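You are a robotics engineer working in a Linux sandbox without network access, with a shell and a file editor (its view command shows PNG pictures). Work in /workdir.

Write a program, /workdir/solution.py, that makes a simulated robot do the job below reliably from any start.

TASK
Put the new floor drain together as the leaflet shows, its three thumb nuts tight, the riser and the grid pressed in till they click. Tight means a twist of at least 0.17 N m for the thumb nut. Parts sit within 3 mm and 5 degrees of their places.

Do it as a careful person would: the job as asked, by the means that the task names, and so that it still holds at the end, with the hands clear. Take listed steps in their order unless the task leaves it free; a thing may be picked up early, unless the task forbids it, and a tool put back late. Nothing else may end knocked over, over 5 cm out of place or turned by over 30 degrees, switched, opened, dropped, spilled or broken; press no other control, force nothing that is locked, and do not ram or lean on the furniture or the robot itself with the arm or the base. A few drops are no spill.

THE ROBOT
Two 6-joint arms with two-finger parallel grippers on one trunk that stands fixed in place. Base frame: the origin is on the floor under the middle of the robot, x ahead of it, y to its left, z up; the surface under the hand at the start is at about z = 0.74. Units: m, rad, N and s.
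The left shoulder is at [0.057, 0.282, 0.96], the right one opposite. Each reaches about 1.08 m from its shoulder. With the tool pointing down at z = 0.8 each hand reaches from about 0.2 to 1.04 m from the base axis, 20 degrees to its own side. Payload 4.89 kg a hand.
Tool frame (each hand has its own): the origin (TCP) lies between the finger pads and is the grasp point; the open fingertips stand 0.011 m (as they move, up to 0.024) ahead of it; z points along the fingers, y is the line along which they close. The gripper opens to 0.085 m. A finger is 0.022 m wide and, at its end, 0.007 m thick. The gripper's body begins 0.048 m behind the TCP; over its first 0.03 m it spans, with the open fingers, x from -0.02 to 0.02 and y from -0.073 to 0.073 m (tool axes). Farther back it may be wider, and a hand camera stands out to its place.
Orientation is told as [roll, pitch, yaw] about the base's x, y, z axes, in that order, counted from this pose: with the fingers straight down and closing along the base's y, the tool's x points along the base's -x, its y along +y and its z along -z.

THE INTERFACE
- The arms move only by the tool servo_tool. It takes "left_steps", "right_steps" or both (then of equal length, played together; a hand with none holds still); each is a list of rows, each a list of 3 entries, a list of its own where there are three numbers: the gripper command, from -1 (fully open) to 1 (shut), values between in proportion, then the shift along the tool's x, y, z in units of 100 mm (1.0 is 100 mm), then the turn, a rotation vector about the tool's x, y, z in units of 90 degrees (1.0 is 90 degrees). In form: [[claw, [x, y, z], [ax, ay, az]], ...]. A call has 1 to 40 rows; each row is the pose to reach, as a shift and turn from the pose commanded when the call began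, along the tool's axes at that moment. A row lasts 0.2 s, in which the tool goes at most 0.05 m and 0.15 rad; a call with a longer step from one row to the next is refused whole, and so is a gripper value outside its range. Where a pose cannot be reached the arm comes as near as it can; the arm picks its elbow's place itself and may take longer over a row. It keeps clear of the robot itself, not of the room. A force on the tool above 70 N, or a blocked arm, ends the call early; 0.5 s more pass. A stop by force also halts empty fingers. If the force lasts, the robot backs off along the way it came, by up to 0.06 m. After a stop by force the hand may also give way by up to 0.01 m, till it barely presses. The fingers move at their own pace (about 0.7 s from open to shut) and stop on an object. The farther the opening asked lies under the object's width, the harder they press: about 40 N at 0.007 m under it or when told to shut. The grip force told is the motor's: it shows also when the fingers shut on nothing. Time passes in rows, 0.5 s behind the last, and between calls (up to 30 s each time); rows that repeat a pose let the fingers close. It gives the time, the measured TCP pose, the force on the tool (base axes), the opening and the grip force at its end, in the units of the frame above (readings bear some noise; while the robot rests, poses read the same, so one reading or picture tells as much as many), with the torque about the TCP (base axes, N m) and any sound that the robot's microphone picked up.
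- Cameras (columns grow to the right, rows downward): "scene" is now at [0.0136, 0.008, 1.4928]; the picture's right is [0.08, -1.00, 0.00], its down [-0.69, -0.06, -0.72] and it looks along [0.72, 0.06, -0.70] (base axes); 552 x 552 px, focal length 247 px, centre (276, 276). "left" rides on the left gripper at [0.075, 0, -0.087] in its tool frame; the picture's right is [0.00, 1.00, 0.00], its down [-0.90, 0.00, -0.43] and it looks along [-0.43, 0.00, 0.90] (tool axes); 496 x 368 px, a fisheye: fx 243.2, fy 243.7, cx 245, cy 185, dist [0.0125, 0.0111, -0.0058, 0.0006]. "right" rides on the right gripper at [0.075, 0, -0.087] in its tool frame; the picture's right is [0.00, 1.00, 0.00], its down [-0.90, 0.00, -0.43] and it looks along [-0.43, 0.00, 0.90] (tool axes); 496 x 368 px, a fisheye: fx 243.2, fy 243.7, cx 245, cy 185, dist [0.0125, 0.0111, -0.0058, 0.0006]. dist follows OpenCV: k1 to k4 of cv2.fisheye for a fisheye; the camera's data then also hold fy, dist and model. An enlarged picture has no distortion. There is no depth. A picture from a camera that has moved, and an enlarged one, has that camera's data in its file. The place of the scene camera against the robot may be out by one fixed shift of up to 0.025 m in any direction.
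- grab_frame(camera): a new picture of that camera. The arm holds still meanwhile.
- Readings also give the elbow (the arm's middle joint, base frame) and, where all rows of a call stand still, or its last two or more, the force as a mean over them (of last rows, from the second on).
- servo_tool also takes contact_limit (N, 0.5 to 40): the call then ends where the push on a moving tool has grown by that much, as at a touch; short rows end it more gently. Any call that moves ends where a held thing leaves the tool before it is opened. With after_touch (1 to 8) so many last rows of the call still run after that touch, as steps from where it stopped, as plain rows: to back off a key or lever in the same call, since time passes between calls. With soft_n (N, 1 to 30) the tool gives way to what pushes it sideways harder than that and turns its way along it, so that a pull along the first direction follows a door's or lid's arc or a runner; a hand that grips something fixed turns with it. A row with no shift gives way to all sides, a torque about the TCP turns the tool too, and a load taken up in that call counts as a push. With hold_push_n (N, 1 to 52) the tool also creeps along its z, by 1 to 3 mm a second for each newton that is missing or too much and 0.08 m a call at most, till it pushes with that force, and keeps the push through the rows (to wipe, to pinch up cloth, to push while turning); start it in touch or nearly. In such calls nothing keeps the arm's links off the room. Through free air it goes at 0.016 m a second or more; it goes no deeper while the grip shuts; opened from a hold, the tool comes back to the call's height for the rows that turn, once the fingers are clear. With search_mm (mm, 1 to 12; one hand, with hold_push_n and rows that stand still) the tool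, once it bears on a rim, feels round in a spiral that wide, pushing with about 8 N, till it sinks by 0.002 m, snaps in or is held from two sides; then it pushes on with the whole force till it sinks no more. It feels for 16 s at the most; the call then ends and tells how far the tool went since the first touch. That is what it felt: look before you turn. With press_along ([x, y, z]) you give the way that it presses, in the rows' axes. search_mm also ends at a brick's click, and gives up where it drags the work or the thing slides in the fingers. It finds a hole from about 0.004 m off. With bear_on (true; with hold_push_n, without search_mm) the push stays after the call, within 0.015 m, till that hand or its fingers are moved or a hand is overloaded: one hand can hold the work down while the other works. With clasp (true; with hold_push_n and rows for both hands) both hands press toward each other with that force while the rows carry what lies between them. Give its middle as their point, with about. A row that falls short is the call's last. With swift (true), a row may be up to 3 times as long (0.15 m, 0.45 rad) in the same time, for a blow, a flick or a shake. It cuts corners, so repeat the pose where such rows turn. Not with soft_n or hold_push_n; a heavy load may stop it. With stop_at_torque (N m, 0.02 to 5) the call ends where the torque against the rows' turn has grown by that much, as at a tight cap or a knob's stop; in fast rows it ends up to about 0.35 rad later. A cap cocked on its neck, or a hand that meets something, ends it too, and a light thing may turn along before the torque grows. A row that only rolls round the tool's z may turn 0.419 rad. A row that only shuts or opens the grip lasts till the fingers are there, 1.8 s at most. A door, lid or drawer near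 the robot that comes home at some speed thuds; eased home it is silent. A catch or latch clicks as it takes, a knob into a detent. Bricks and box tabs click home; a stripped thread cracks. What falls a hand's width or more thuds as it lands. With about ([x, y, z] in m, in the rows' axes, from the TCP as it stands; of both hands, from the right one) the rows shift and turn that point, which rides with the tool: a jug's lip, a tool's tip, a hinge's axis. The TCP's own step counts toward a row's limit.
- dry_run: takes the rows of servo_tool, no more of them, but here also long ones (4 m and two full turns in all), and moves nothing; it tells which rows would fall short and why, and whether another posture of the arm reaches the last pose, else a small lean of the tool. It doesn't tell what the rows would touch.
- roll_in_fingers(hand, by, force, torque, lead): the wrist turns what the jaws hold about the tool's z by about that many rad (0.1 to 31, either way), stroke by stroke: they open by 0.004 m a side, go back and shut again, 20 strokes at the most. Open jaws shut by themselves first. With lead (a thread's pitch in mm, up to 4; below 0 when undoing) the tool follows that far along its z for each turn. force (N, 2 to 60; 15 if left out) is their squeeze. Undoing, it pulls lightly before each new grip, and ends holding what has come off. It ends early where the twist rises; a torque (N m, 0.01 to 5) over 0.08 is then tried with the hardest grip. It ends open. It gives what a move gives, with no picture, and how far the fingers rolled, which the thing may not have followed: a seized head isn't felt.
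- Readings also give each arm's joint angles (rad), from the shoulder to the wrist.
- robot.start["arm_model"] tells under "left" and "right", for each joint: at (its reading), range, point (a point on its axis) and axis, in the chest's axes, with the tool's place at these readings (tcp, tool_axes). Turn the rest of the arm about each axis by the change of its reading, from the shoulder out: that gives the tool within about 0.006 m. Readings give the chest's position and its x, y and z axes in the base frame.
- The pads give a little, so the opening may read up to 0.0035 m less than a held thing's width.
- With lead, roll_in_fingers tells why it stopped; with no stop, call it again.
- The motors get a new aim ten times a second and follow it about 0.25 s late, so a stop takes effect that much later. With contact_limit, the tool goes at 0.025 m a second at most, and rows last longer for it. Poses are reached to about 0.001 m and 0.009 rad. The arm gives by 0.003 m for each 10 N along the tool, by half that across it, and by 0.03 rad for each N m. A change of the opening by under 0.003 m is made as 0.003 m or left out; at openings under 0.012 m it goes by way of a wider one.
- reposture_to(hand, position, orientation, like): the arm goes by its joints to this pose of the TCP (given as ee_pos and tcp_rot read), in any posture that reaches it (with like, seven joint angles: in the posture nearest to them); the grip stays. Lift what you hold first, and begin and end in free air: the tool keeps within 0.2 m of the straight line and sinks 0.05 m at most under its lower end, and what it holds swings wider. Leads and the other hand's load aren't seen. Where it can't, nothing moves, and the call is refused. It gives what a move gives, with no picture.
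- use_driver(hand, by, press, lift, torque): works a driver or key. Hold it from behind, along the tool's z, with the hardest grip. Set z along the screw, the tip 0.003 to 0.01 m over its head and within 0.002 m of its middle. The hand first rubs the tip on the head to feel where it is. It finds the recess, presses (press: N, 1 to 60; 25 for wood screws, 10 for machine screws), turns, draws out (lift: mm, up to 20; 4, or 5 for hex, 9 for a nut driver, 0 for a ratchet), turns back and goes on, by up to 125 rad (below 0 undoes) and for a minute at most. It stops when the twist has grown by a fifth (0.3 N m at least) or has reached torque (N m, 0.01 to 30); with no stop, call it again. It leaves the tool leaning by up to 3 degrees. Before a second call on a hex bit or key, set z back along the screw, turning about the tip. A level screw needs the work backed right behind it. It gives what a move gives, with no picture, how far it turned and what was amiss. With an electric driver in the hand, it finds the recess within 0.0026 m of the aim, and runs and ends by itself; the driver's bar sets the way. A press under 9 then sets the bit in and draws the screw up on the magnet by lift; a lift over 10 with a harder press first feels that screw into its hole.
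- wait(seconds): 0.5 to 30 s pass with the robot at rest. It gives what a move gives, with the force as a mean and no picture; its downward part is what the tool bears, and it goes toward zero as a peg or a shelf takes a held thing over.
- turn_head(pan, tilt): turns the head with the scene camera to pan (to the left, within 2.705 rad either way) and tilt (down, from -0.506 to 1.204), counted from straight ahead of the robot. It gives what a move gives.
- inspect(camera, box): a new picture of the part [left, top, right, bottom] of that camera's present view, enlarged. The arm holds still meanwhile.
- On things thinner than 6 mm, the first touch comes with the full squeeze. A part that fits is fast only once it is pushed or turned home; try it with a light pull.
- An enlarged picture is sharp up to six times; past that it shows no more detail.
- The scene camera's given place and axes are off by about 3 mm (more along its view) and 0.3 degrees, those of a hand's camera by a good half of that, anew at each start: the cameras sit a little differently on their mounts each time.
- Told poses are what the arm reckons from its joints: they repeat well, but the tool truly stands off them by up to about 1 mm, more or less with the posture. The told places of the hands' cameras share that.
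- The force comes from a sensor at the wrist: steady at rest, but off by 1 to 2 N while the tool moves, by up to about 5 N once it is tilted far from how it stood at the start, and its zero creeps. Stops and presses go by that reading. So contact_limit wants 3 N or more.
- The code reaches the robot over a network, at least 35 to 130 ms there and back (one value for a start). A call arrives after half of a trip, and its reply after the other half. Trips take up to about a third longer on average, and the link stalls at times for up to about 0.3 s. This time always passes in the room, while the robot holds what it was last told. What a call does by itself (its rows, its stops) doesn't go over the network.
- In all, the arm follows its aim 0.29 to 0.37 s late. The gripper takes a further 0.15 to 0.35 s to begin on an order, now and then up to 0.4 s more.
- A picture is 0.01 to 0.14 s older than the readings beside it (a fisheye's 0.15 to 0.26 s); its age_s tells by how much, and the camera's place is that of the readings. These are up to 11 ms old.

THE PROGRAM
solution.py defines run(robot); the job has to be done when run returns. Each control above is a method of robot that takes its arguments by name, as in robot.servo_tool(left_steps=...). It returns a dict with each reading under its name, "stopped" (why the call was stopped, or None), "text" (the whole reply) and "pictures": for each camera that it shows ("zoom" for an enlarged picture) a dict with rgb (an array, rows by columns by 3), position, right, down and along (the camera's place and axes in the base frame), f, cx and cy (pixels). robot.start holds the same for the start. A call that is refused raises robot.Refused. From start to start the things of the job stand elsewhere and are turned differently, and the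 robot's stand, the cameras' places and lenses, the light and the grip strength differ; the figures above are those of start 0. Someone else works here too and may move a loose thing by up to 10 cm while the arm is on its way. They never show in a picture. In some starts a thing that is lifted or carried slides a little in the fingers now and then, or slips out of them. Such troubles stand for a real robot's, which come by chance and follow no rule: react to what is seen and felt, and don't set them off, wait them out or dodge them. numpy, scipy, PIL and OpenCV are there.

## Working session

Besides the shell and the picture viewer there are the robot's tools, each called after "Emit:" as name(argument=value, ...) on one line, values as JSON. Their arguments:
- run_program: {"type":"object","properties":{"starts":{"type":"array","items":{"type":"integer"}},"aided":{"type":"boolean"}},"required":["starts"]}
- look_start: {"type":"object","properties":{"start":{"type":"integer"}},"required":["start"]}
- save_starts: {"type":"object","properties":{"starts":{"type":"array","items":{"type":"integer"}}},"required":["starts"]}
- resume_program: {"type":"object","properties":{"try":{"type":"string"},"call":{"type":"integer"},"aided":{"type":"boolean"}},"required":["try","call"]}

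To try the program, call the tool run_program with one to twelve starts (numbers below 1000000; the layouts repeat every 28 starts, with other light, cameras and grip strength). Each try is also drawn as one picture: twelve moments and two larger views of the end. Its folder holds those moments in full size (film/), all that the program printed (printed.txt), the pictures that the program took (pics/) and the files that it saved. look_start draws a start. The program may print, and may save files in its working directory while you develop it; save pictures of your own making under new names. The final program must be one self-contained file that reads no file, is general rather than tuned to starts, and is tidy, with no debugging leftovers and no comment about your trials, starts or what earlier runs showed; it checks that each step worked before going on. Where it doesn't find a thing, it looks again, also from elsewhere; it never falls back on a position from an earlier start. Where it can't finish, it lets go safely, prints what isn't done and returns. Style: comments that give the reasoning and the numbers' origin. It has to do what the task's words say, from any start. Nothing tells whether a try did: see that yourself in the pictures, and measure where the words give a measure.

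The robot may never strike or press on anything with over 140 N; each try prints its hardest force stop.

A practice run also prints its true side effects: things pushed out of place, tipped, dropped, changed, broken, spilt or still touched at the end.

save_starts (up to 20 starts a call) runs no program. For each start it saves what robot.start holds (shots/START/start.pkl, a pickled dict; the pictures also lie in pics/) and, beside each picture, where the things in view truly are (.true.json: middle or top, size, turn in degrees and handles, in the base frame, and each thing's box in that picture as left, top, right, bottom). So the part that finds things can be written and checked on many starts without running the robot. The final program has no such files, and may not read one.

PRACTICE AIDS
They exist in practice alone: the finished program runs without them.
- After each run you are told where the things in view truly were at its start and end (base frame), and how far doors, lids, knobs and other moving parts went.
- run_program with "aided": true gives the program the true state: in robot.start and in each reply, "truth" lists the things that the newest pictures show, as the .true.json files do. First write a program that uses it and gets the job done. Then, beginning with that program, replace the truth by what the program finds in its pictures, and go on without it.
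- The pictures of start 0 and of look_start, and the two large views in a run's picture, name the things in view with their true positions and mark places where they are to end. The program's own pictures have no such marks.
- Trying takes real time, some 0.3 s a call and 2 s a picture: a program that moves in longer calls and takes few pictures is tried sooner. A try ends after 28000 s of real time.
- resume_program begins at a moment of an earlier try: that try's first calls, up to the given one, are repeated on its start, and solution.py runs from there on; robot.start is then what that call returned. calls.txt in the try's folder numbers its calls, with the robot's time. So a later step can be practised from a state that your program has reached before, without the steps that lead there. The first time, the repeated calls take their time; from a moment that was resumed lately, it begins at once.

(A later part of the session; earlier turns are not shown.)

```bash
cd /workdir; cat > src/p1_head.py <<'E'
"""Assembles the floor drain: trap cup, seal, clamp ring, three thumb nuts, riser, sieve, grid."""
from collections import namedtuple

import cv2
import numpy as np
from scipy.ndimage import gaussian_filter1d
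from scipy.spatial.transform import Rotation

UP = np.array([0.0, 0.0, 1.0])
TABLE = 0.74


def turn(vector):
    """The rotation matrix of a rotation vector."""
    return Rotation.from_rotvec(vector).as_matrix()


def heading(angle):
    """Level unit vectors at these angles from the base's x."""
    return np.stack([np.cos(angle), np.sin(angle), np.zeros_like(angle, float)], -1)


def unit(vectors):
    return vectors / np.linalg.norm(vectors, axis=-1, keepdims=True)


def wrap(angle, period=2 * np.pi):
    return (angle + period / 2) % period - period / 2


class Pose:
    """A place p with axes R (as columns)."""

    def __init__(self, p, R=np.eye(3)):
        self.p, self.R = np.array(p, float), R
        self.x, self.y, self.z = R.T

    def __mul__(self, other):
        return Pose(self.outward(other.p), self.R @ other.R)

    def __add__(self, shift):
        return Pose(self.p + shift, self.R)

    def inverse(self):
        return Pose(-self.p @ self.R, self.R.T)

    def outward(self, points):
        return points @ self.R.T + self.p

    def inward(self, points):
        return (points - self.p) @ self.R

    @property
    def yaw(self):
        return np.arctan2(self.x[1], self.x[0])

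    @property
    def tilt(self):
        return np.arccos(np.clip(self.z[2], -1, 1))


Part = namedtuple('Part', 'name tubes tint shade face')
POT = Part('pot', [(0, .050, 0, .050), (0, .076, .050, .056)], None, -0.6, (0, .076, .056))
CUP = Part('trap cup', [(0, .028, 0, .044)], (-.55, -.03), None, (0, .028, .025))
SEAL = Part('seal', [(.0505, .0595, 0, .005)], None, -1.2, (.0505, .0595, .003))
RING = Part('clamp ring', [(.045, .076, 0, .008)], (-.48, .48), None, (.045, .076, .006))
NUT = Part('thumb nut', [(0, .008, 0, .005), (0, .012, .005, .017)], (.26, -1.2), None, (0, .012, .012))
RISER = Part('riser', [(0, .0175, 0, .042), (0, .0445, .042, .052), (0, .050, .052, .084)], (.04, -.1), None, (.02, .050, .07))
SIEVE = Part('sieve', [(0, .0415, 0, .014), (0, .007, 0, .029)], (.64, -.82), None, (0, .0415, .010))
GRID = Part('grid', [(0, .0465, 0, .0045), (0, .014, 0, .017)], (.04, -.1), None, (.036, .0465, .004))


def fingertip(opening):
    return min(0.024, 0.011 + np.sqrt(0.05714 ** 2 - (opening / 2 - 0.004925) ** 2) - 0.043045)
E
cat > src/p2_vision.py <<'E'


def covers(part, pose, eye, points):
    """Which of the rays from the eye through the points meet the part."""
    start = pose.inward(eye)
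    way = pose.inward(points) - start
    rise = np.where(np.abs(way[..., 2]) < 1e-9, 1e-9, way[..., 2])
    nearest = -(way[..., :2] @ start[:2]) / np.maximum((way[..., :2] ** 2).sum(-1), 1e-12)

    def radius(t):
        return np.linalg.norm(start[:2] + t[..., None] * way[..., :2], axis=-1)

    hit = np.zeros(points.shape[:-1], bool)
    for inner, outer, low, high in part.tubes:
        first, last = np.sort([(low - start[2]) / rise, (high - start[2]) / rise], axis=0)
        hit |= ((radius(np.clip(nearest, first, last)) <= outer)
                & (np.maximum(radius(first), radius(last)) >= inner))
    return hit


def outline(part, pose, eye):
    """Points of the part's silhouette, with the directions out of it and along it."""
    angles = np.arange(120) * np.pi / 60
    circles = [(r, h) for inner, outer, low, high in part.tubes for r in (inner, outer) if r
               for h in np.linspace(low, high, 2 + int((high - low) / 0.005))]
    points = pose.outward(np.vstack([r * heading(angles) + h * UP for r, h in circles]))
    along = np.tile(heading(angles + np.pi / 2), (len(circles), 1)) @ pose.R.T
    across = unit(np.cross(points - eye, along))
    before, behind = (covers(part, pose, eye, points + s * across) for s in (-5e-5, 5e-5))
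    edge = before != behind
    return points[edge], (across * np.where(before, 1, -1)[:, None])[edge], along[edge]


class View:
    def __init__(self, picture, white, tool, opening, offset=np.zeros(3)):
        self.picture, self.tool, self.opening = picture, tool, opening
        self.eye = np.array(picture['position']) + tool.R @ offset
        self.axes = np.array([picture['right'], picture['down'], picture['along']])
        colours = cv2.GaussianBlur(picture['rgb'].astype(np.float32), (0, 0), 0.7)
        logs = np.log(colours / np.float32(white) + 0.02)
        self.light = logs.mean(2)
        self.tint = logs[..., [0, 2]] - logs[..., [1]]
        self.held = None

    def pixels(self, points):
        pic = self.picture
        x, y, z = np.moveaxis((points - self.eye) @ self.axes.T, -1, 0)
        if pic.get('model') == 'fisheye':
            off_axis = np.maximum(np.hypot(x, y), 1e-9)
            angle = np.arctan2(off_axis, z)
            scale = angle * np.polyval([*pic['dist'][::-1], 1], angle ** 2) / off_axis
        else:
            scale = 1 / np.maximum(z, 1e-6)
        return pic['cx'] + pic['f'] * x * scale, pic['cy'] + pic.get('fy', pic['f']) * y * scale

    def sample(self, image, points):
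        u, v = (np.float32(c - 0.5).reshape(len(points), -1) for c in self.pixels(points))
        values = cv2.remap(image, u, v, cv2.INTER_LINEAR, borderMode=cv2.BORDER_REPLICATE)
        return values.reshape(points.shape[:-1])

    def shows(self, points):
        u, v = self.pixels(points)
        rows, columns = self.light.shape
        shown = (u > 2) & (u < columns - 2) & (v > 2) & (v < rows - 2)
        shown &= unit(points - self.eye) @ self.axes[2] > 0.5
        eye, ends = self.tool.inward(self.eye), self.tool.inward(points)
        for x in (0.02, 0.012, 0.004, -0.004, -0.012):
            share = (eye[0] - x) / np.maximum(eye[0] - ends[..., 0], 1e-6)
            side = np.abs(eye[1] + share * (ends[..., 1] - eye[1])) - self.opening / 2
            back = fingertip(self.opening) - (eye[2] + share * (ends[..., 2] - eye[2]))
            finger = (x < 0.02) & (back > -0.002) & (side > -0.002) & (side < np.where(back < 0.016, 0.010, 0.017))
            knuckle = (back > 0.036) & (side < np.minimum(back - 0.012, 0.075 - self.opening / 2))
            shown &= ~((share < 1.02) & (finger | knuckle))
        return shown

    def likeness(self, part):
        if part.tint is None:
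            return self.light / np.float32(part.shade)
        tint = np.float32(part.tint)
        size = np.linalg.norm(tint)
        if size < 0.2:
            pale = np.clip(2 - np.linalg.norm(self.tint, axis=2) / 0.25, 0, 1)
            return np.clip(self.tint @ tint / size ** 2, -0.3, 1.5) * pale
        return np.clip(1 - np.linalg.norm(self.tint - tint, axis=2) / size, 0, 1)

    def fit(self, part, pose, spread, search=0.008, debug=None):
        like = self.likeness(part)
        pixel = np.linalg.norm(pose.p - self.eye) / self.picture['f']
        moved = np.zeros(6)
        prior = 1 / np.array(spread)
        for width in np.maximum(search * np.array([1, 1, .5, .25, .12, 0]), 4 * pixel):
            points, out, along = outline(part, pose, self.eye)
            shown = self.shows(points) & self.shows(points + 3 * pixel * out)
            if shown.sum() < 12:
                return pose, 0.0
            points, out, along = points[shown], out[shown], along[shown]
            offsets = np.linspace(-1.5 * width, 1.5 * width, 61)
            lines = points[:, None] + offsets[:, None] * out[:, None]
            profile = np.mean([self.sample(like, lines + s * pixel * along[:, None]) for s in (-2, -1, 0, 1, 2)], 0)
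            blur = max(pixel, width / 12) / (offsets[1] - offsets[0])
            drop = -gaussian_filter1d(profile, blur, order=1, mode='nearest') * blur * 3
            best = np.argmax(drop * np.exp(-0.5 * (offsets / width) ** 2), 1).clip(1, 59)
            a, b, c = (drop[np.arange(len(best)), best + k] for k in (-1, 0, 1))
            found = offsets[best] + (offsets[1] - offsets[0]) * np.clip((a - c) / np.minimum(2 * (a - 2 * b + c), -1e-9), -1, 1)
            trust = np.clip(b / 0.4, 0, 1)
            slope = np.hstack([out, np.cross(points - pose.p, out)])
            step = np.zeros(6)
            for scale in np.maximum(width * np.array([1, .5, .3, .2, .15, .15]), pixel):
                weight = trust / (1 + ((found - slope @ step) / scale) ** 2) ** 2 / (3 * scale) ** 2
                step = np.linalg.solve(slope.T * weight @ slope + np.diag(prior ** 2),
                                       slope.T @ (weight * found) - prior ** 2 * moved)
            moved += step
            pose = Pose(pose.p + step[:3], turn(step[3:]) @ pose.R)
        miss = found - slope @ step
        if debug is not None: debug.update(points=points, out=out, miss=miss, trust=trust, pixel=pixel)
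        return pose, float(np.mean(trust * (np.abs(miss) < max(1.5 * pixel, 0.0004))))
E
cat > dev/v1.py <<'E'
import pickle,sys,time
exec(open('src/p1_head.py').read()+open('src/p2_vision.py').read())
np.set_printoptions(precision=2,suppress=True,linewidth=200)
N={'drain pot':POT,'trap cup':CUP,'flange seal':SEAL,'clamp ring':RING,'hair sieve':SIEVE,'thumb nut':NUT,'drain riser':RISER,'drain grid':GRID}
def truepose(t):
    c=np.array(t['centre']); c[2]=t['foot_top_z'][0]
    if t['name']=='drain pot': c-=0.011*heading(np.radians(t['yaw']+90))
    return Pose(c,turn(UP*np.radians(t['yaw'])))
def overlay(v,dbg,S=1):
    im=np.clip(255*(v.picture['rgb']/255.)**0.7,0,255).astype(np.uint8); im=cv2.resize(im,None,fx=S,fy=S,interpolation=cv2.INTER_CUBIC)
    if 'points' in dbg:
        for p,o,m,t in zip(dbg['points'],dbg['out'],dbg['miss'],dbg['trust']):
            a=np.array(v.pixels(p))*S; b=np.array(v.pixels(p+o*m*10))*S
            cv2.line(im,tuple(a.astype(int)),tuple(b.astype(int)),(255,int(255*t),0),1)
    return im
def load(s):
    D=pickle.load(open(f'runs/011_start{s}/data.pkl','rb')); W={}
    for d in D:
        if d['tag']=='survey': W[d['hand']]=np.median(d['pic']['rgb'][60:200,120:380].reshape(-1,3),0)
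        d['view']=View(d['pic'],W[d['hand']],Pose(*d['pose']),d['w'])
    return D
def montage(ims,cols,name):
    while len(ims)%cols: ims.append(ims[0]*0)
    cv2.imwrite(name,np.vstack([np.hstack(ims[i:i+cols]) for i in range(0,len(ims),cols)])[...,::-1])
if __name__=='__main__':
  rng=np.random.default_rng(0)
  for s in map(int,sys.argv[1:]):
    ims=[]
    for d in load(s):
        if d['tag']=='survey': continue
        v=d['view']; t=min([t for t in d['truth'] if t['name']==d['tag']],key=lambda t:np.hypot(*(np.array(v.pixels(np.array(t['centre'])))-248)))
        T=truepose(t); dbg={}; t0=time.time()
        P,q=v.fit(N[d['tag']],T+np.r_[rng.normal(0,.003,2),0],[.01,.01,.01,1e-5,1e-5,1e-5],debug=dbg)
        good=np.abs(dbg['miss'])<2*dbg['pixel']
        print(s,d['hand'][0],d['tag'].split()[1].ljust(6),'err(tool)',(P.p-T.p)@v.tool.R*1e3,'q %.2f'%q,'n',len(dbg['miss']),'rms %.2f px %.2f t %.2f'%(1e3*np.std(dbg['miss'][good]),1e3*dbg['pixel'],time.time()-t0))
        ims.append(overlay(v,dbg))
    montage(ims[:12],4,f'/tmp/v{s}.png')
E
python dev/v1.py 1 3 7 10
```

```text
1 l pot    err(tool) [ 3.97 -0.68 -0.23] q 0.90 n 128 rms 0.16 px 0.55 t 0.03
1 l pot    err(tool) [ 2.25  0.54 -1.03] q 0.77 n 127 rms 0.22 px 0.56 t 0.03
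1 l cup    err(tool) [ 3.13 -1.34  0.44] q 0.98 n 156 rms 0.15 px 0.29 t 0.03
1 l ring   err(tool) [ 3.92 -0.06 -0.51] q 0.62 n 214 rms 0.30 px 0.49 t 0.03
1 l sieve  err(tool) [ 3.77 -0.8   0.01] q 0.96 n 132 rms 0.16 px 0.36 t 0.02
1 l nut    err(tool) [ 0.74 -0.68  3.62] q 0.67 n 141 rms 0.13 px 0.16 t 0.03
1 l nut    err(tool) [ 2.62 -1.05  0.38] q 0.65 n 138 rms 0.11 px 0.16 t 0.03
1 l nut    err(tool) [ 1.84 -0.21  2.2 ] q 0.68 n 141 rms 0.15 px 0.15 t 0.02
1 r pot    err(tool) [-1.78 -0.46  0.14] q 0.96 n 103 rms 0.08 px 0.53 t 0.03
1 r pot    err(tool) [-1.02 -0.39  0.04] q 0.77 n 113 rms 0.27 px 0.56 t 0.03
1 r seal   err(tool) [-1.87 -0.97  0.18] q 0.70 n 252 rms 0.19 px 0.38 t 0.03
1 r riser  err(tool) [-1.72 -0.92 -0.72] q 0.99 n 130 rms 0.13 px 0.38 t 0.04
1 r grid   err(tool) [-1.19 -0.09 -1.1 ] q 1.00 n 124 rms 0.11 px 0.32 t 0.02
3 l pot    err(tool) [-0.59  0.53  2.82] q 0.83 n 127 rms 0.13 px 0.55 t 0.03
3 l pot    err(tool) [-0.47  0.14  2.51] q 0.76 n 127 rms 0.17 px 0.55 t 0.03
3 l ring   err(tool) [-0.7   0.55  2.57] q 0.64 n 221 rms 0.26 px 0.49 t 0.03
3 l sieve  err(tool) [-0.31  0.79  2.9 ] q 0.87 n 132 rms 0.11 px 0.30 t 0.03
3 l nut    err(tool) [-1.82  0.17  5.75] q 0.67 n 138 rms 0.14 px 0.16 t 0.02
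3 l nut    err(tool) [-0.97  0.71  3.06] q 0.64 n 144 rms 0.10 px 0.16 t 0.03
3 r pot    err(tool) [-1.07  0.93  1.78] q 0.89 n 128 rms 0.08 px 0.55 t 0.03
3 r pot    err(tool) [-0.86  0.56  2.2 ] q 0.59 n 127 rms 0.12 px 0.55 t 0.03
3 r cup    err(tool) [-1.47  0.4   2.17] q 0.89 n 165 rms 0.13 px 0.25 t 0.03
3 r seal   err(tool) [-1.08  0.77  1.89] q 0.72 n 253 rms 0.20 px 0.38 t 0.03
3 r nut    err(tool) [-3.28  0.14  4.79] q 0.74 n 144 rms 0.15 px 0.16 t 0.03
3 r riser  err(tool) [-0.35  1.    1.21] q 1.00 n 135 rms 0.09 px 0.39 t 0.04
3 r grid   err(tool) [-1.44  1.33  1.36] q 1.00 n 123 rms 0.10 px 0.32 t 0.03
7 l pot    err(tool) [ 1.98 -2.15  0.47] q 0.88 n 111 rms 0.18 px 0.54 t 0.03
7 l pot    err(tool) [ 1.18 -1.18  0.3 ] q 0.97 n 117 rms 0.12 px 0.55 t 0.03
7 l ring   err(tool) [ 1.89 -2.3   0.37] q 0.57 n 211 rms 0.28 px 0.49 t 0.03
7 l sieve  err(tool) [ 1.35 -1.72  0.74] q 0.88 n 132 rms 0.11 px 0.31 t 0.02
7 l nut    err(tool) [-0.41 -1.78  4.34] q 0.67 n 141 rms 0.13 px 0.16 t 0.02
7 r pot    err(tool) [-2.1  -0.15  4.99] q 0.90 n 128 rms 0.12 px 0.55 t 0.03
7 r pot    err(tool) [-3.05 -1.15  5.  ] q 0.63 n 127 rms 0.11 px 0.56 t 0.03
7 r cup    err(tool) [-2.86 -0.64  5.33] q 0.91 n 174 rms 0.15 px 0.25 t 0.03
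7 r seal   err(tool) [-1.8  -0.19  4.89] q 0.74 n 253 rms 0.21 px 0.39 t 0.03
7 r nut    err(tool) [-2.51 -0.2   5.53] q 0.65 n 144 rms 0.11 px 0.16 t 0.02
7 r nut    err(tool) [-3.34 -1.15 10.91] q 0.78 n 144 rms 0.15 px 0.16 t 0.02
7 r riser  err(tool) [-1.92 -0.8   4.78] q 1.00 n 135 rms 0.04 px 0.39 t 0.04
7 r grid   err(tool) [-2.44 -0.92  4.61] q 1.00 n 124 rms 0.11 px 0.32 t 0.02
10 l pot    err(tool) [-1.92 -0.13  1.47] q 0.89 n 128 rms 0.09 px 0.55 t 0.02
10 l pot    err(tool) [-2.13 -0.18  1.43] q 0.78 n 119 rms 0.22 px 0.55 t 0.03
10 l cup    err(tool) [-1.8   0.25  2.62] q 0.97 n 156 rms 0.16 px 0.28 t 0.02
10 l ring   err(tool) [-1.93  0.63 -1.08] q 0.59 n 220 rms 0.33 px 0.48 t 0.02
10 l sieve  err(tool) [-2.25  0.12  2.01] q 0.86 n 132 rms 0.10 px 0.30 t 0.03
10 l nut    err(tool) [-2.52  0.02  1.96] q 0.61 n 138 rms 0.09 px 0.16 t 0.02
10 r pot    err(tool) [ 1.82 -1.26  1.97] q 0.89 n 128 rms 0.08 px 0.55 t 0.03
10 r pot    err(tool) [ 1.05 -0.42  2.57] q 0.77 n 122 rms 0.29 px 0.55 t 0.03
10 r seal   err(tool) [ 1.67 -1.33  2.23] q 0.73 n 256 rms 0.20 px 0.38 t 0.03
10 r nut    err(tool) [ 0.93 -0.39  4.1 ] q 0.71 n 141 rms 0.15 px 0.16 t 0.02
10 r nut    err(tool) [ 1.44 -1.29  2.6 ] q 0.57 n 141 rms 0.09 px 0.16 t 0.03
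10 r riser  err(tool) [ 2.21 -0.4   1.59] q 1.00 n 148 rms 0.05 px 0.39 t 0.04
10 r grid   err(tool) [ 1.63 -0.9   1.55] q 1.00 n 124 rms 0.12 px 0.32 t 0.02
```

View /tmp/v1.png

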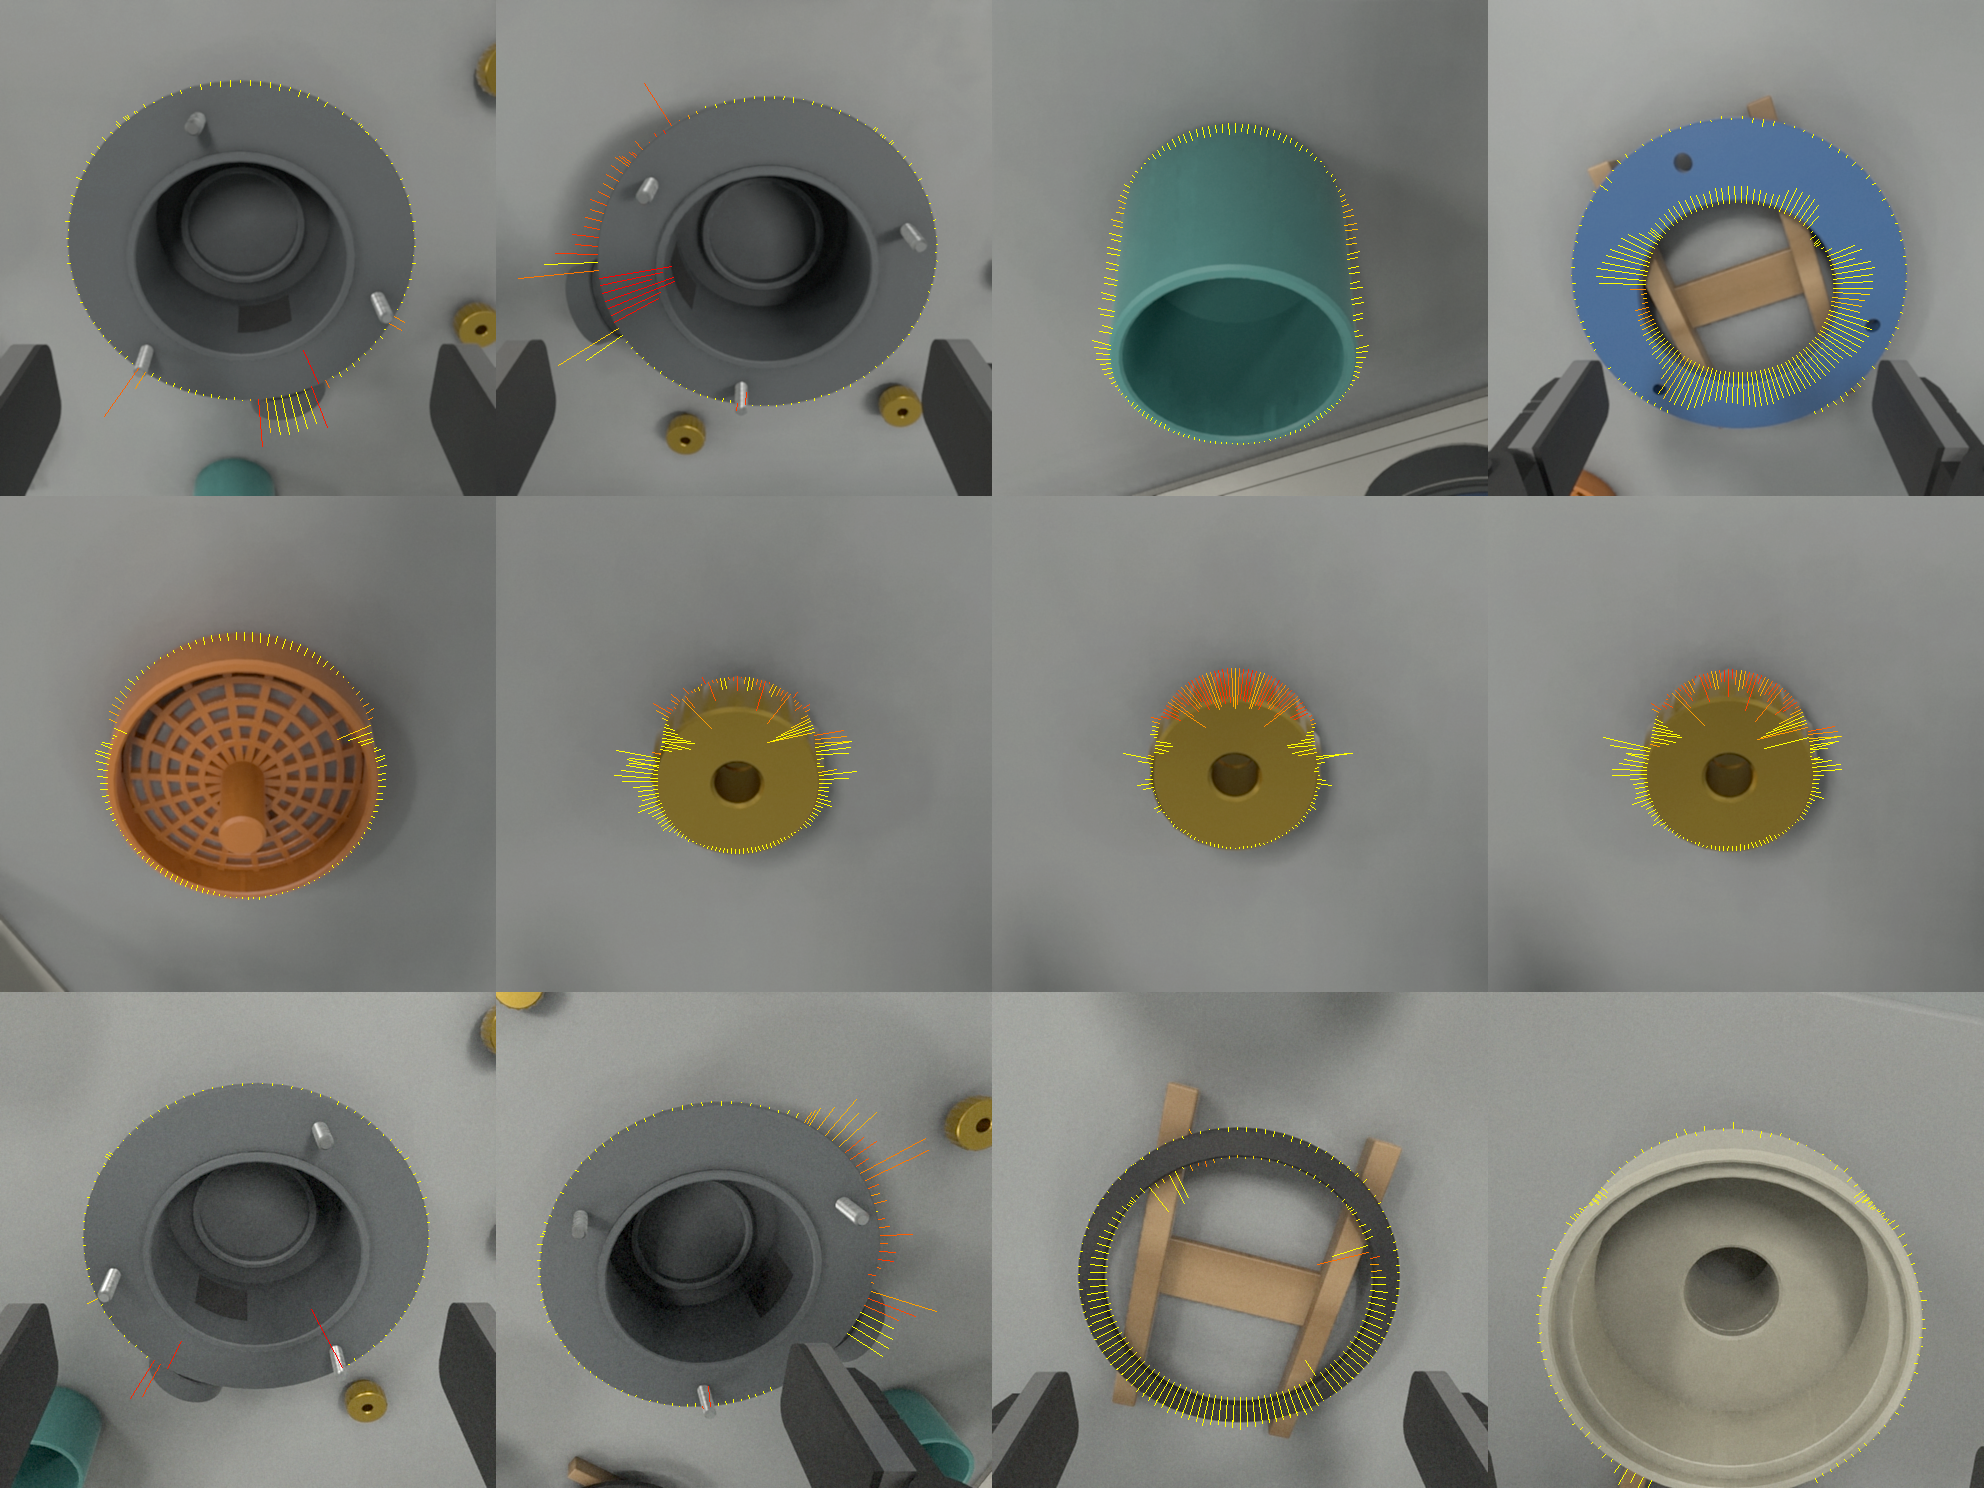

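```bash
cd /workdir; cat > dev/v2.py <<'E'
exec(open('dev/v1.py').read().split("if __name__")[0])
from scipy.optimize import minimize
S=[]
for s in (1,2,3,6,7,10):
    D=load(s); off={}
    for d in D:
        if d['tag']=='survey': continue
        v=d['view']; t=min([t for t in d['truth'] if t['name']==d['tag']],key=lambda t:np.hypot(*(np.array(v.pixels(np.array(t['centre'])))-248)))
        T=truepose(t); P,q=v.fit(N[d['tag']],T,[.01,.01,.01,1e-5,1e-5,1e-5])
        if d['tag']=='drain pot' and d['hand'] not in off: off[d['hand']]=(P.p-T.p)@v.tool.R
        S.append((d['tag'],v,T+v.tool.R@off[d['hand']]))
def run(tag,part,show=False):
    cost=[];errs=[];ims=[]
    for t,v,T in S:
        if t!=tag: continue
        dbg={}; P,q=v.fit(part,T,[.01,.01,1e-5,1e-5,1e-5,1e-5],search=0.003,debug=dbg)
        cost.append(np.mean(dbg['trust']*np.log1p((dbg['miss']/0.0002)**2))/np.mean(dbg['trust']))
        if show:
            P3,q=v.fit(part,T,[.01,.01,.01,1e-5,1e-5,1e-5],search=0.003)
            errs.append(np.r_[(P.p-T.p)@v.tool.R,(P3.p-T.p)@v.tool.R]*1e3); ims.append(overlay(v,dbg))
    if show: print('   err2/3 mean',np.mean(errs,0),'std',np.std(errs,0),'cost %.2f'%np.mean(cost)); return ims[:2]
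    return np.mean(cost)
M={'clamp ring':(lambda a:[(a[0],a[1],a[2],.008),(a[3],a[1],0,a[2])],[.046,.076,.003,.048]),
   'flange seal':(lambda a:[(a[0],a[1],a[2],.005),(a[3],a[1],0,a[2])],[.0505,.0595,.002,.0515]),
   'trap cup':(lambda a:[(0,a[0],a[2],a[1]),(0,a[3],0,.044)],[.0283,.0435,.002,.027]),
   'hair sieve':(lambda a:[(0,a[0],a[2],a[1]),(0,a[3],0,.01),(0,.007,0,.029)],[.0418,.014,.002,.040]),
   'drain grid':(lambda a:[(0,a[0],a[2],a[1]),(0,.014,0,.017)],[.0465,.0045,.0005]),
   'drain riser':(lambda a:[(0, .0175, 0, .042), (0, .0445, .042, .052), (0, a[0], a[1], .084)],[.05,.052]),
   'thumb nut':(lambda a:[(0,a[0],a[1],.017)],[.0115,.016])}
ims=[]
for tag,(f,a) in M.items():
    a=np.array(a); mk=lambda x:N[tag]._replace(tubes=f(a+x*1e-3))
    r=minimize(lambda x:run(tag,mk(x)),np.zeros(len(a)),method='Nelder-Mead',options=dict(initial_simplex=np.vstack([np.zeros(len(a)),0.5*np.eye(len(a))]),maxfev=45))
    print(tag,(a*1e3+r.x)); run(tag,N[tag],True); ims+=run(tag,mk(r.x),True)[:1]
montage(ims,4,'/tmp/a.png')
E
time python dev/v2.py
```

```text
clamp ring [45.79 76.02  2.   48.65]
   err2/3 mean [ 0.24  0.22  0.    0.24  0.22 -0.03] std [0.54 0.24 0.   0.54 0.25 0.21] cost 1.97
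   err2/3 mean [ 0.14  0.29  0.    0.15  0.28 -0.  ] std [0.58 0.26 0.   0.54 0.26 0.26] cost 0.95
flange seal [50.57 59.48  1.8  52.38]
   err2/3 mean [-0.03 -0.11  0.   -0.02 -0.1  -0.  ] std [0.36 0.2  0.   0.37 0.2  0.17] cost 1.08
   err2/3 mean [-0.03 -0.12  0.   -0.03 -0.12  0.01] std [0.37 0.2  0.   0.37 0.2  0.22] cost 0.27
trap cup [28.03 44.08  2.03 27.27]
   err2/3 mean [-0.06 -0.24  0.1  -0.22 -0.25  0.54] std [0.54 0.43 0.28 0.55 0.43 0.33] cost 0.46
   err2/3 mean [ 0.2  -0.24 -0.03  0.19 -0.24 -0.08] std [0.52 0.44 0.23 0.55 0.43 0.18] cost 0.20
hair sieve [41.26 14.89  2.03 40.09]
   err2/3 mean [ 0.05  0.06  0.04 -0.06  0.06  0.41] std [0.47 0.28 0.05 0.49 0.27 0.34] cost 0.47
   err2/3 mean [ 0.6   0.07 -0.1   0.59  0.07 -0.11] std [0.42 0.28 0.15 0.44 0.28 0.38] cost 0.34
drain grid [46.97  3.81  1.67]
   err2/3 mean [-0.4  -0.05  0.   -0.08  0.09 -0.78] std [0.35 0.44 0.   0.39 0.45 0.4 ] cost 0.71
   err2/3 mean [-0.6   0.09 -0.   -0.59  0.09 -0.02] std [0.33 0.45 0.   0.39 0.45 0.42] cost 0.28
drain riser [50.2  52.07]
   err2/3 mean [ 0.29  0.12 -0.01  0.39  0.14 -0.64] std [0.46 0.55 0.01 0.46 0.55 0.29] cost 0.56
   err2/3 mean [ 0.1   0.14 -0.    0.11  0.14 -0.01] std [0.45 0.55 0.01 0.46 0.55 0.29] cost 0.22
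thumb nut [11.93 16.98]
   err2/3 mean [-0.02 -0.03 -0.01 -1.68 -0.04  3.15] std [0.61 0.45 0.05 0.62 0.46 1.13] cost 0.66
   err2/3 mean [-0.11 -0.04 -0.    0.03 -0.04 -0.29] std [0.6  0.45 0.04 0.59 0.45 0.19] cost 0.29
real	1m22.903s
user	1m22.116s
sys	0m0.717s
```

View /tmp/a.png

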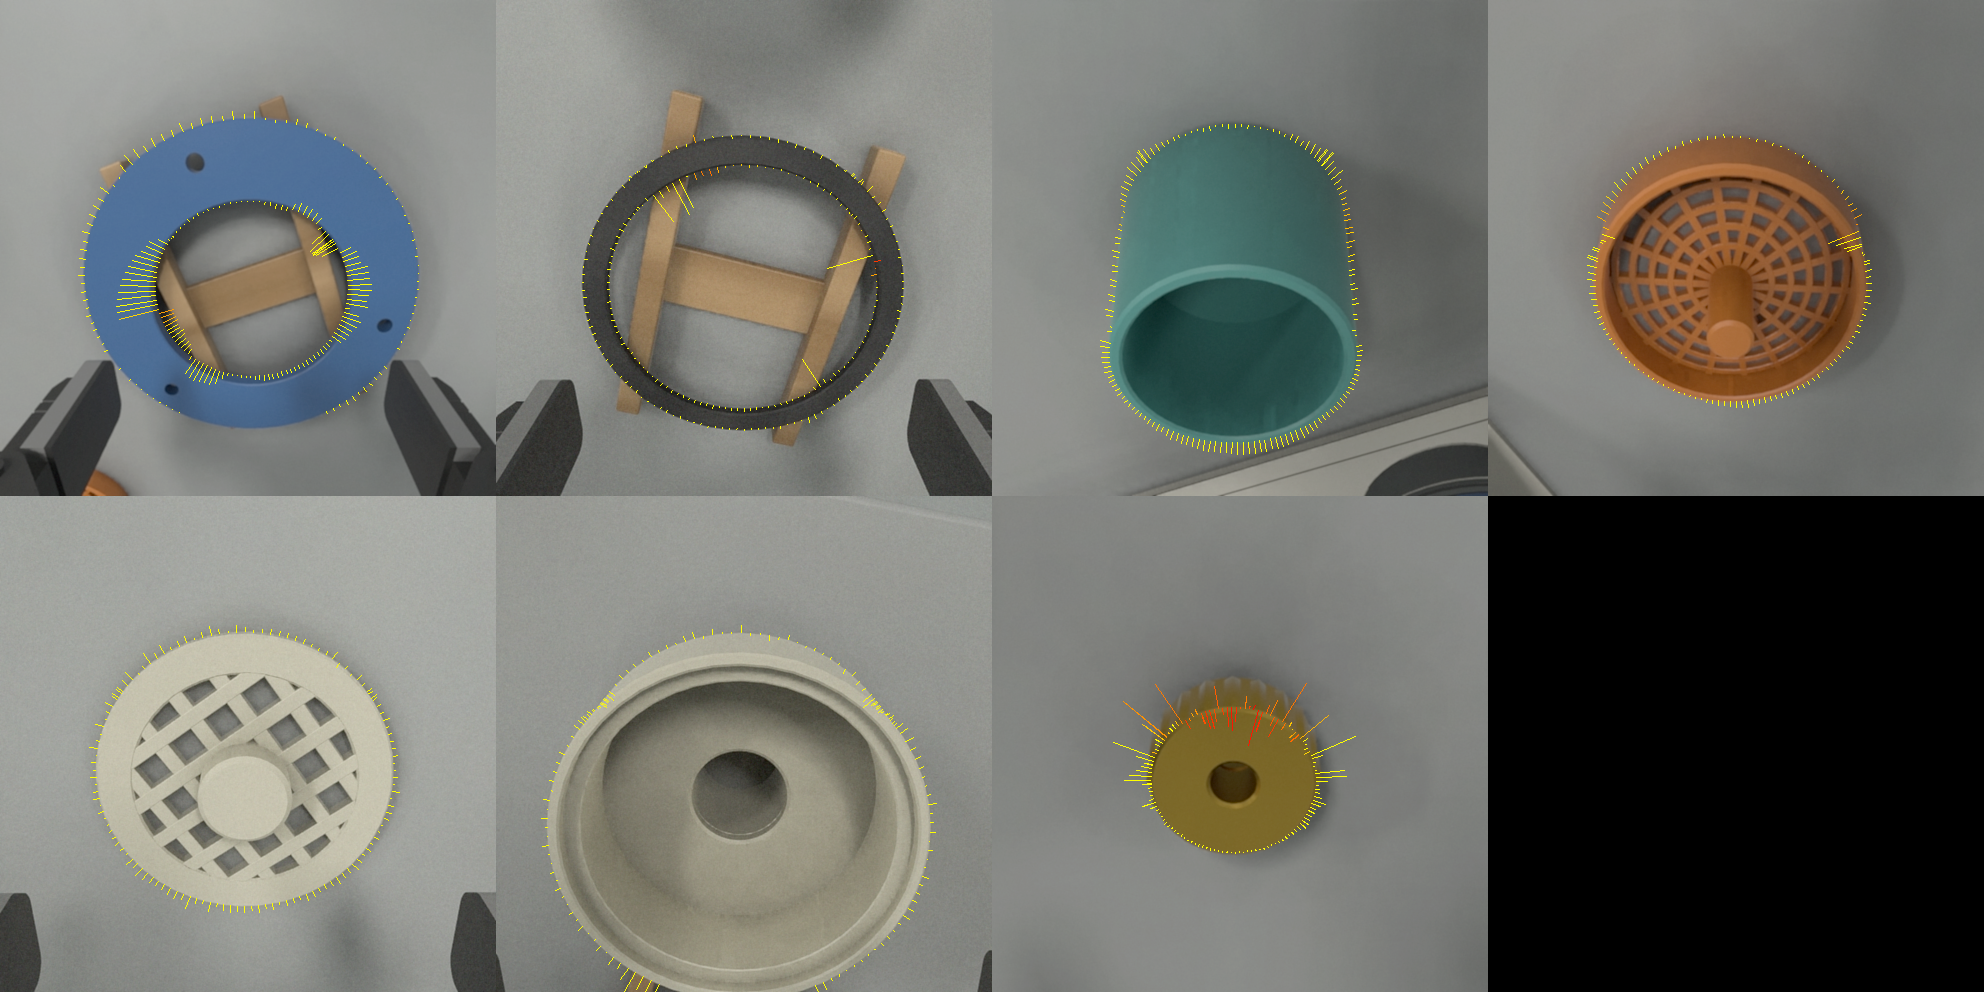

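```bash
cd /workdir; python - <<'E'
import re
s=open('src/p1_head.py').read()
a=s.index("Part = namedtuple"); b=s.index("def fingertip")
s=s[:a]+'''Part = namedtuple('Part', 'name tubes tint shade face')
POT = Part('pot', [(0, .050, 0, .050), (0, .076, .050, .056)], (-.04, .03), -0.6, (0, .076, .056))
CUP = Part('trap cup', [(0, .0272, 0, .002), (0, .028, .002, .044)], (-.55, -.03), None, (0, .028, .025))
SEAL = Part('seal', [(.0524, .0595, 0, .0018), (.0505, .0595, .0018, .005)], (0, 0), -1.2, (.0505, .0595, .003))
RING = Part('clamp ring', [(.0487, .076, 0, .002), (.0458, .076, .002, .008)], (-.48, .48), None, (.046, .076, .006))
NUT = Part('thumb nut', [(0, .008, 0, .005), (0, .012, .005, .017)], (.26, -1.2), None, (0, .012, .014))
NUT_TOP = NUT._replace(tubes=[(0, .0119, .0169, .017)])
RISER = Part('riser', [(0, .0175, 0, .042), (0, .0445, .042, .052), (0, .0502, .052, .084)], (.04, -.1), None, (.02, .050, .07))
SIEVE = Part('sieve', [(0, .040, 0, .0012), (0, .0413, .0012, .014), (0, .007, 0, .029)], (.64, -.82), None, (0, .0415, .010))
GRID = Part('grid', [(0, .044, 0, .0025), (0, .0468, .0025, .0048), (0, .014, 0, .017)], (.04, -.1), None, (.036, .0465, .004))


'''+s[b:]
open('src/p1_head.py','w').write(s)
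s=open('src/p2_vision.py').read()
s=s.replace("if part.tint is None:","if part.shade:")
s+='''
    def find(self, part, middle, reach, foot=TABLE, count=6):
        """Places within reach of the middle where the part may stand, the likeliest first."""
        cell = 0.002
        inner, outer, height = part.face
        span = np.arange(-reach - outer - 0.014, reach + outer + 0.014, cell)
        grid = np.dstack([*np.meshgrid(middle[0] + span, middle[1] + span), np.full((len(span),) * 2, foot + height)])
        like = self.likeness(part)
        if part.shade:
            like = like - np.clip(np.linalg.norm(self.tint, axis=2) / 0.2 - 1, 0, 1)
        shown = self.shows(grid).astype(np.float32)
        like = self.sample(like, grid) * shown
        half = int((outer + 0.012) / cell)
        radius = np.hypot(*np.mgrid[-half:half + 1, -half:half + 1]) * cell
        means, enough = [], True
        for zone in ((radius >= inner) & (radius < outer), (radius > outer + cell) & (radius <= half * cell)):
            kernel = np.float32(zone / zone.sum())
            share = cv2.filter2D(shown, -1, kernel)
            means.append(cv2.filter2D(like, -1, kernel) / np.maximum(share, 1e-3))
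            enough &= share > 0.45
        score = (means[0] - means[1]) * enough * (np.linalg.norm(grid[..., :2] - middle[:2], axis=2) < reach)
        places = []
        while len(places) < count and score.max() > 0.2:
            peak = np.unravel_index(score.argmax(), score.shape)
            places.append((Pose(grid[peak] - height * UP), float(score[peak])))
            score[np.linalg.norm(grid - grid[peak], axis=2) < outer * 1.2] = 0
        return places

    def match(self, part, pose):
        """The share of the part's face that has its colour."""
        inner, outer, height = part.face
        points = pose.outward(np.vstack([r * heading(np.arange(36) * np.pi / 18) + height * UP
                                         for r in np.linspace(inner, outer, 6)[1:-1]]))
        points = points[self.shows(points)]
        if not len(points):
            return 0.0
        off = np.linalg.norm(self.tint - np.float32(part.tint), axis=2)
        return float(np.mean(self.sample(off, points) < (0.15 if part.shade else 0.03 + 0.35 * np.linalg.norm(part.tint))))
'''
open('src/p2_vision.py','w').write(s)
E
cat > dev/v3.py <<'E'
exec(open('dev/v1.py').read().split("if __name__")[0])
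import json,glob
V=[]
for s in (1,2,3,6,7,10):
    D=load(s); T={(t['name'],tuple(t['centre'])):t for d in D for t in d['truth']}
    V+=[(s,d['hand'],d['view'],T) for d in D if d['tag']=='survey']
rec={n:[[],[]] for n in N}
for s,h,v,T in V:
    for n,part in N.items():
        tp=[truepose(t).p for (m,c),t in T.items() if m==n]
        hit=set()
        for P,sc in v.find(part,np.array([0.8,0,0]),0.65,TABLE+(0.012 if part in(SEAL,RING) else 0),count=8):
            P2,q=v.fit(part,P,[.01,.01,1e-4,1e-5,1e-5,1e-5],0.01)
            m=v.match(part,P2)
            e=[np.linalg.norm((P2.p-p)[:2]) for p in tp]
            ok=min(e)<0.015
            if ok: hit.add(int(np.argmin(e)))
            rec[n][0 if ok else 1].append((round(sc,2),round(q,2),round(m,2),s,h[0],tuple(np.round(P2.p[:2],2).tolist()),round(float(min(e))*1e3)))
        for i,p in enumerate(tp):
            if i not in hit: print('missed',s,h,n,p)
for n,(a,b) in rec.items():
    k=lambda r:r[1]*r[2]
    print(n,len(a),len(b)); print('  worst true',sorted(a,key=k)[:3],'maxerr',max(r[-1] for r in a)); print('  best false',sorted(b,key=k)[::-1][:3])
E
time python dev/v3.py
```

```text
missed 2 left drain pot [ 0.73 -0.02  0.74]
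missed 2 left drain riser [ 0.68 -0.27  0.74]
missed 2 right drain riser [ 0.68 -0.27  0.74]
missed 3 left drain pot [ 0.81 -0.05  0.74]
missed 7 left drain pot [ 0.82 -0.1   0.74]
missed 10 left drain pot [0.85 0.03 0.74]
drain pot 8 88
  worst true [(1.09, 0.7, 0.99, 1, 'l', (0.85, 0.06), 3), (1.06, 0.71, 1.0, 6, 'l', (0.8, 0.09), 2), (1.11, 0.74, 0.99, 2, 'r', (0.73, -0.02), 1)] maxerr 3
  best false [(1.17, 0.62, 1.0, 7, 'l', (0.84, -0.08), 27), (1.16, 0.59, 0.98, 2, 'l', (0.76, -0.0), 31), (1.11, 0.56, 1.0, 10, 'l', (0.87, 0.04), 20)]
trap cup 13 0
  worst true [(0.53, 1.0, 0.29, 2, 'l', (0.92, -0.1), 2), (0.5, 0.97, 0.31, 10, 'l', (1.03, 0.05), 2), (0.55, 1.0, 0.32, 1, 'l', (1.04, 0.0), 3)] maxerr 5
  best false []
flange seal 12 22
  worst true [(0.62, 0.84, 0.76, 7, 'l', (0.87, -0.27), 1), (0.57, 0.9, 0.73, 1, 'l', (0.93, -0.16), 3), (0.65, 0.93, 0.74, 10, 'l', (0.93, -0.19), 3)] maxerr 4
  best false [(0.26, 0.37, 0.98, 3, 'l', (1.08, -0.07), 274), (0.21, 0.45, 0.8, 6, 'l', (1.06, -0.02), 207), (0.2, 0.33, 0.78, 1, 'r', (0.78, -0.16), 146)]
clamp ring 12 0
  worst true [(0.78, 1.0, 0.99, 7, 'r', (0.74, 0.26), 6), (0.81, 1.0, 1.0, 1, 'l', (0.9, 0.37), 4), (0.69, 1.0, 1.0, 1, 'r', (0.9, 0.37), 3)] maxerr 6
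  best false []
hair sieve 12 0
  worst true [(0.43, 0.95, 0.25, 10, 'l', (0.8, 0.18), 2), (0.48, 0.97, 0.35, 6, 'l', (0.91, 0.26), 3), (0.49, 0.99, 0.37, 3, 'l', (0.86, 0.1), 1)] maxerr 5
  best false []
thumb nut 36 9
  worst true [(0.57, 0.45, 0.6, 2, 'r', (0.84, 0.14), 4), (0.58, 0.45, 0.63, 1, 'l', (0.94, 0.18), 8), (0.6, 0.49, 0.58, 10, 'l', (0.73, -0.01), 7)] maxerr 8
  best false [(0.22, 0.56, 0.0, 10, 'r', (0.83, 0.34), 202), (0.21, 0.41, 0.0, 10, 'l', (0.82, 0.33), 188), (0.22, 0.52, 0.0, 7, 'r', (0.74, 0.25), 192)]
drain riser 13 82
  worst true [(0.89, 1.0, 0.4, 3, 'l', (0.69, -0.26), 1), (0.73, 1.0, 0.4, 7, 'l', (0.97, -0.43), 4), (0.79, 1.0, 0.48, 2, 'l', (0.68, -0.27), 2)] maxerr 7
  best false [(0.67, 0.56, 0.71, 6, 'l', (1.12, 0.22), 557), (0.4, 0.44, 0.89, 3, 'r', (1.09, 0.21), 622), (0.4, 0.47, 0.8, 6, 'r', (1.06, 0.24), 538)]
drain grid 12 84
  worst true [(0.56, 0.79, 1.0, 6, 'l', (0.7, -0.31), 4), (0.66, 0.95, 1.0, 2, 'l', (0.68, -0.47), 2), (0.73, 1.0, 1.0, 1, 'l', (0.86, -0.37), 4)] maxerr 4
  best false [(0.78, 0.72, 0.79, 6, 'r', (1.15, 0.26), 727), (0.37, 0.58, 0.94, 7, 'l', (1.14, 0.05), 657), (0.53, 0.54, 1.0, 7, 'r', (1.01, -0.48), 260)]
real	0m42.010s
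user	0m41.460s
sys	0m0.765s
```

```bash
cd /workdir; cat > dev/v4.py <<'E'
exec(open('dev/v1.py').read().split("if __name__")[0])
ims=[]
for s in (1,2,6,7):
    for d in load(s):
        if d['tag']!='survey': continue
        v=d['view']; l=v.likeness(RISER)
        ims.append(np.dstack([np.clip(l*170,0,255)]*3).astype(np.uint8)); 
        ims.append(np.dstack([np.clip(128+v.light*170,0,255)]*3).astype(np.uint8))
montage(ims,4,'/tmp/a.png')
E
python dev/v4.py
```

```text
(no output)
```

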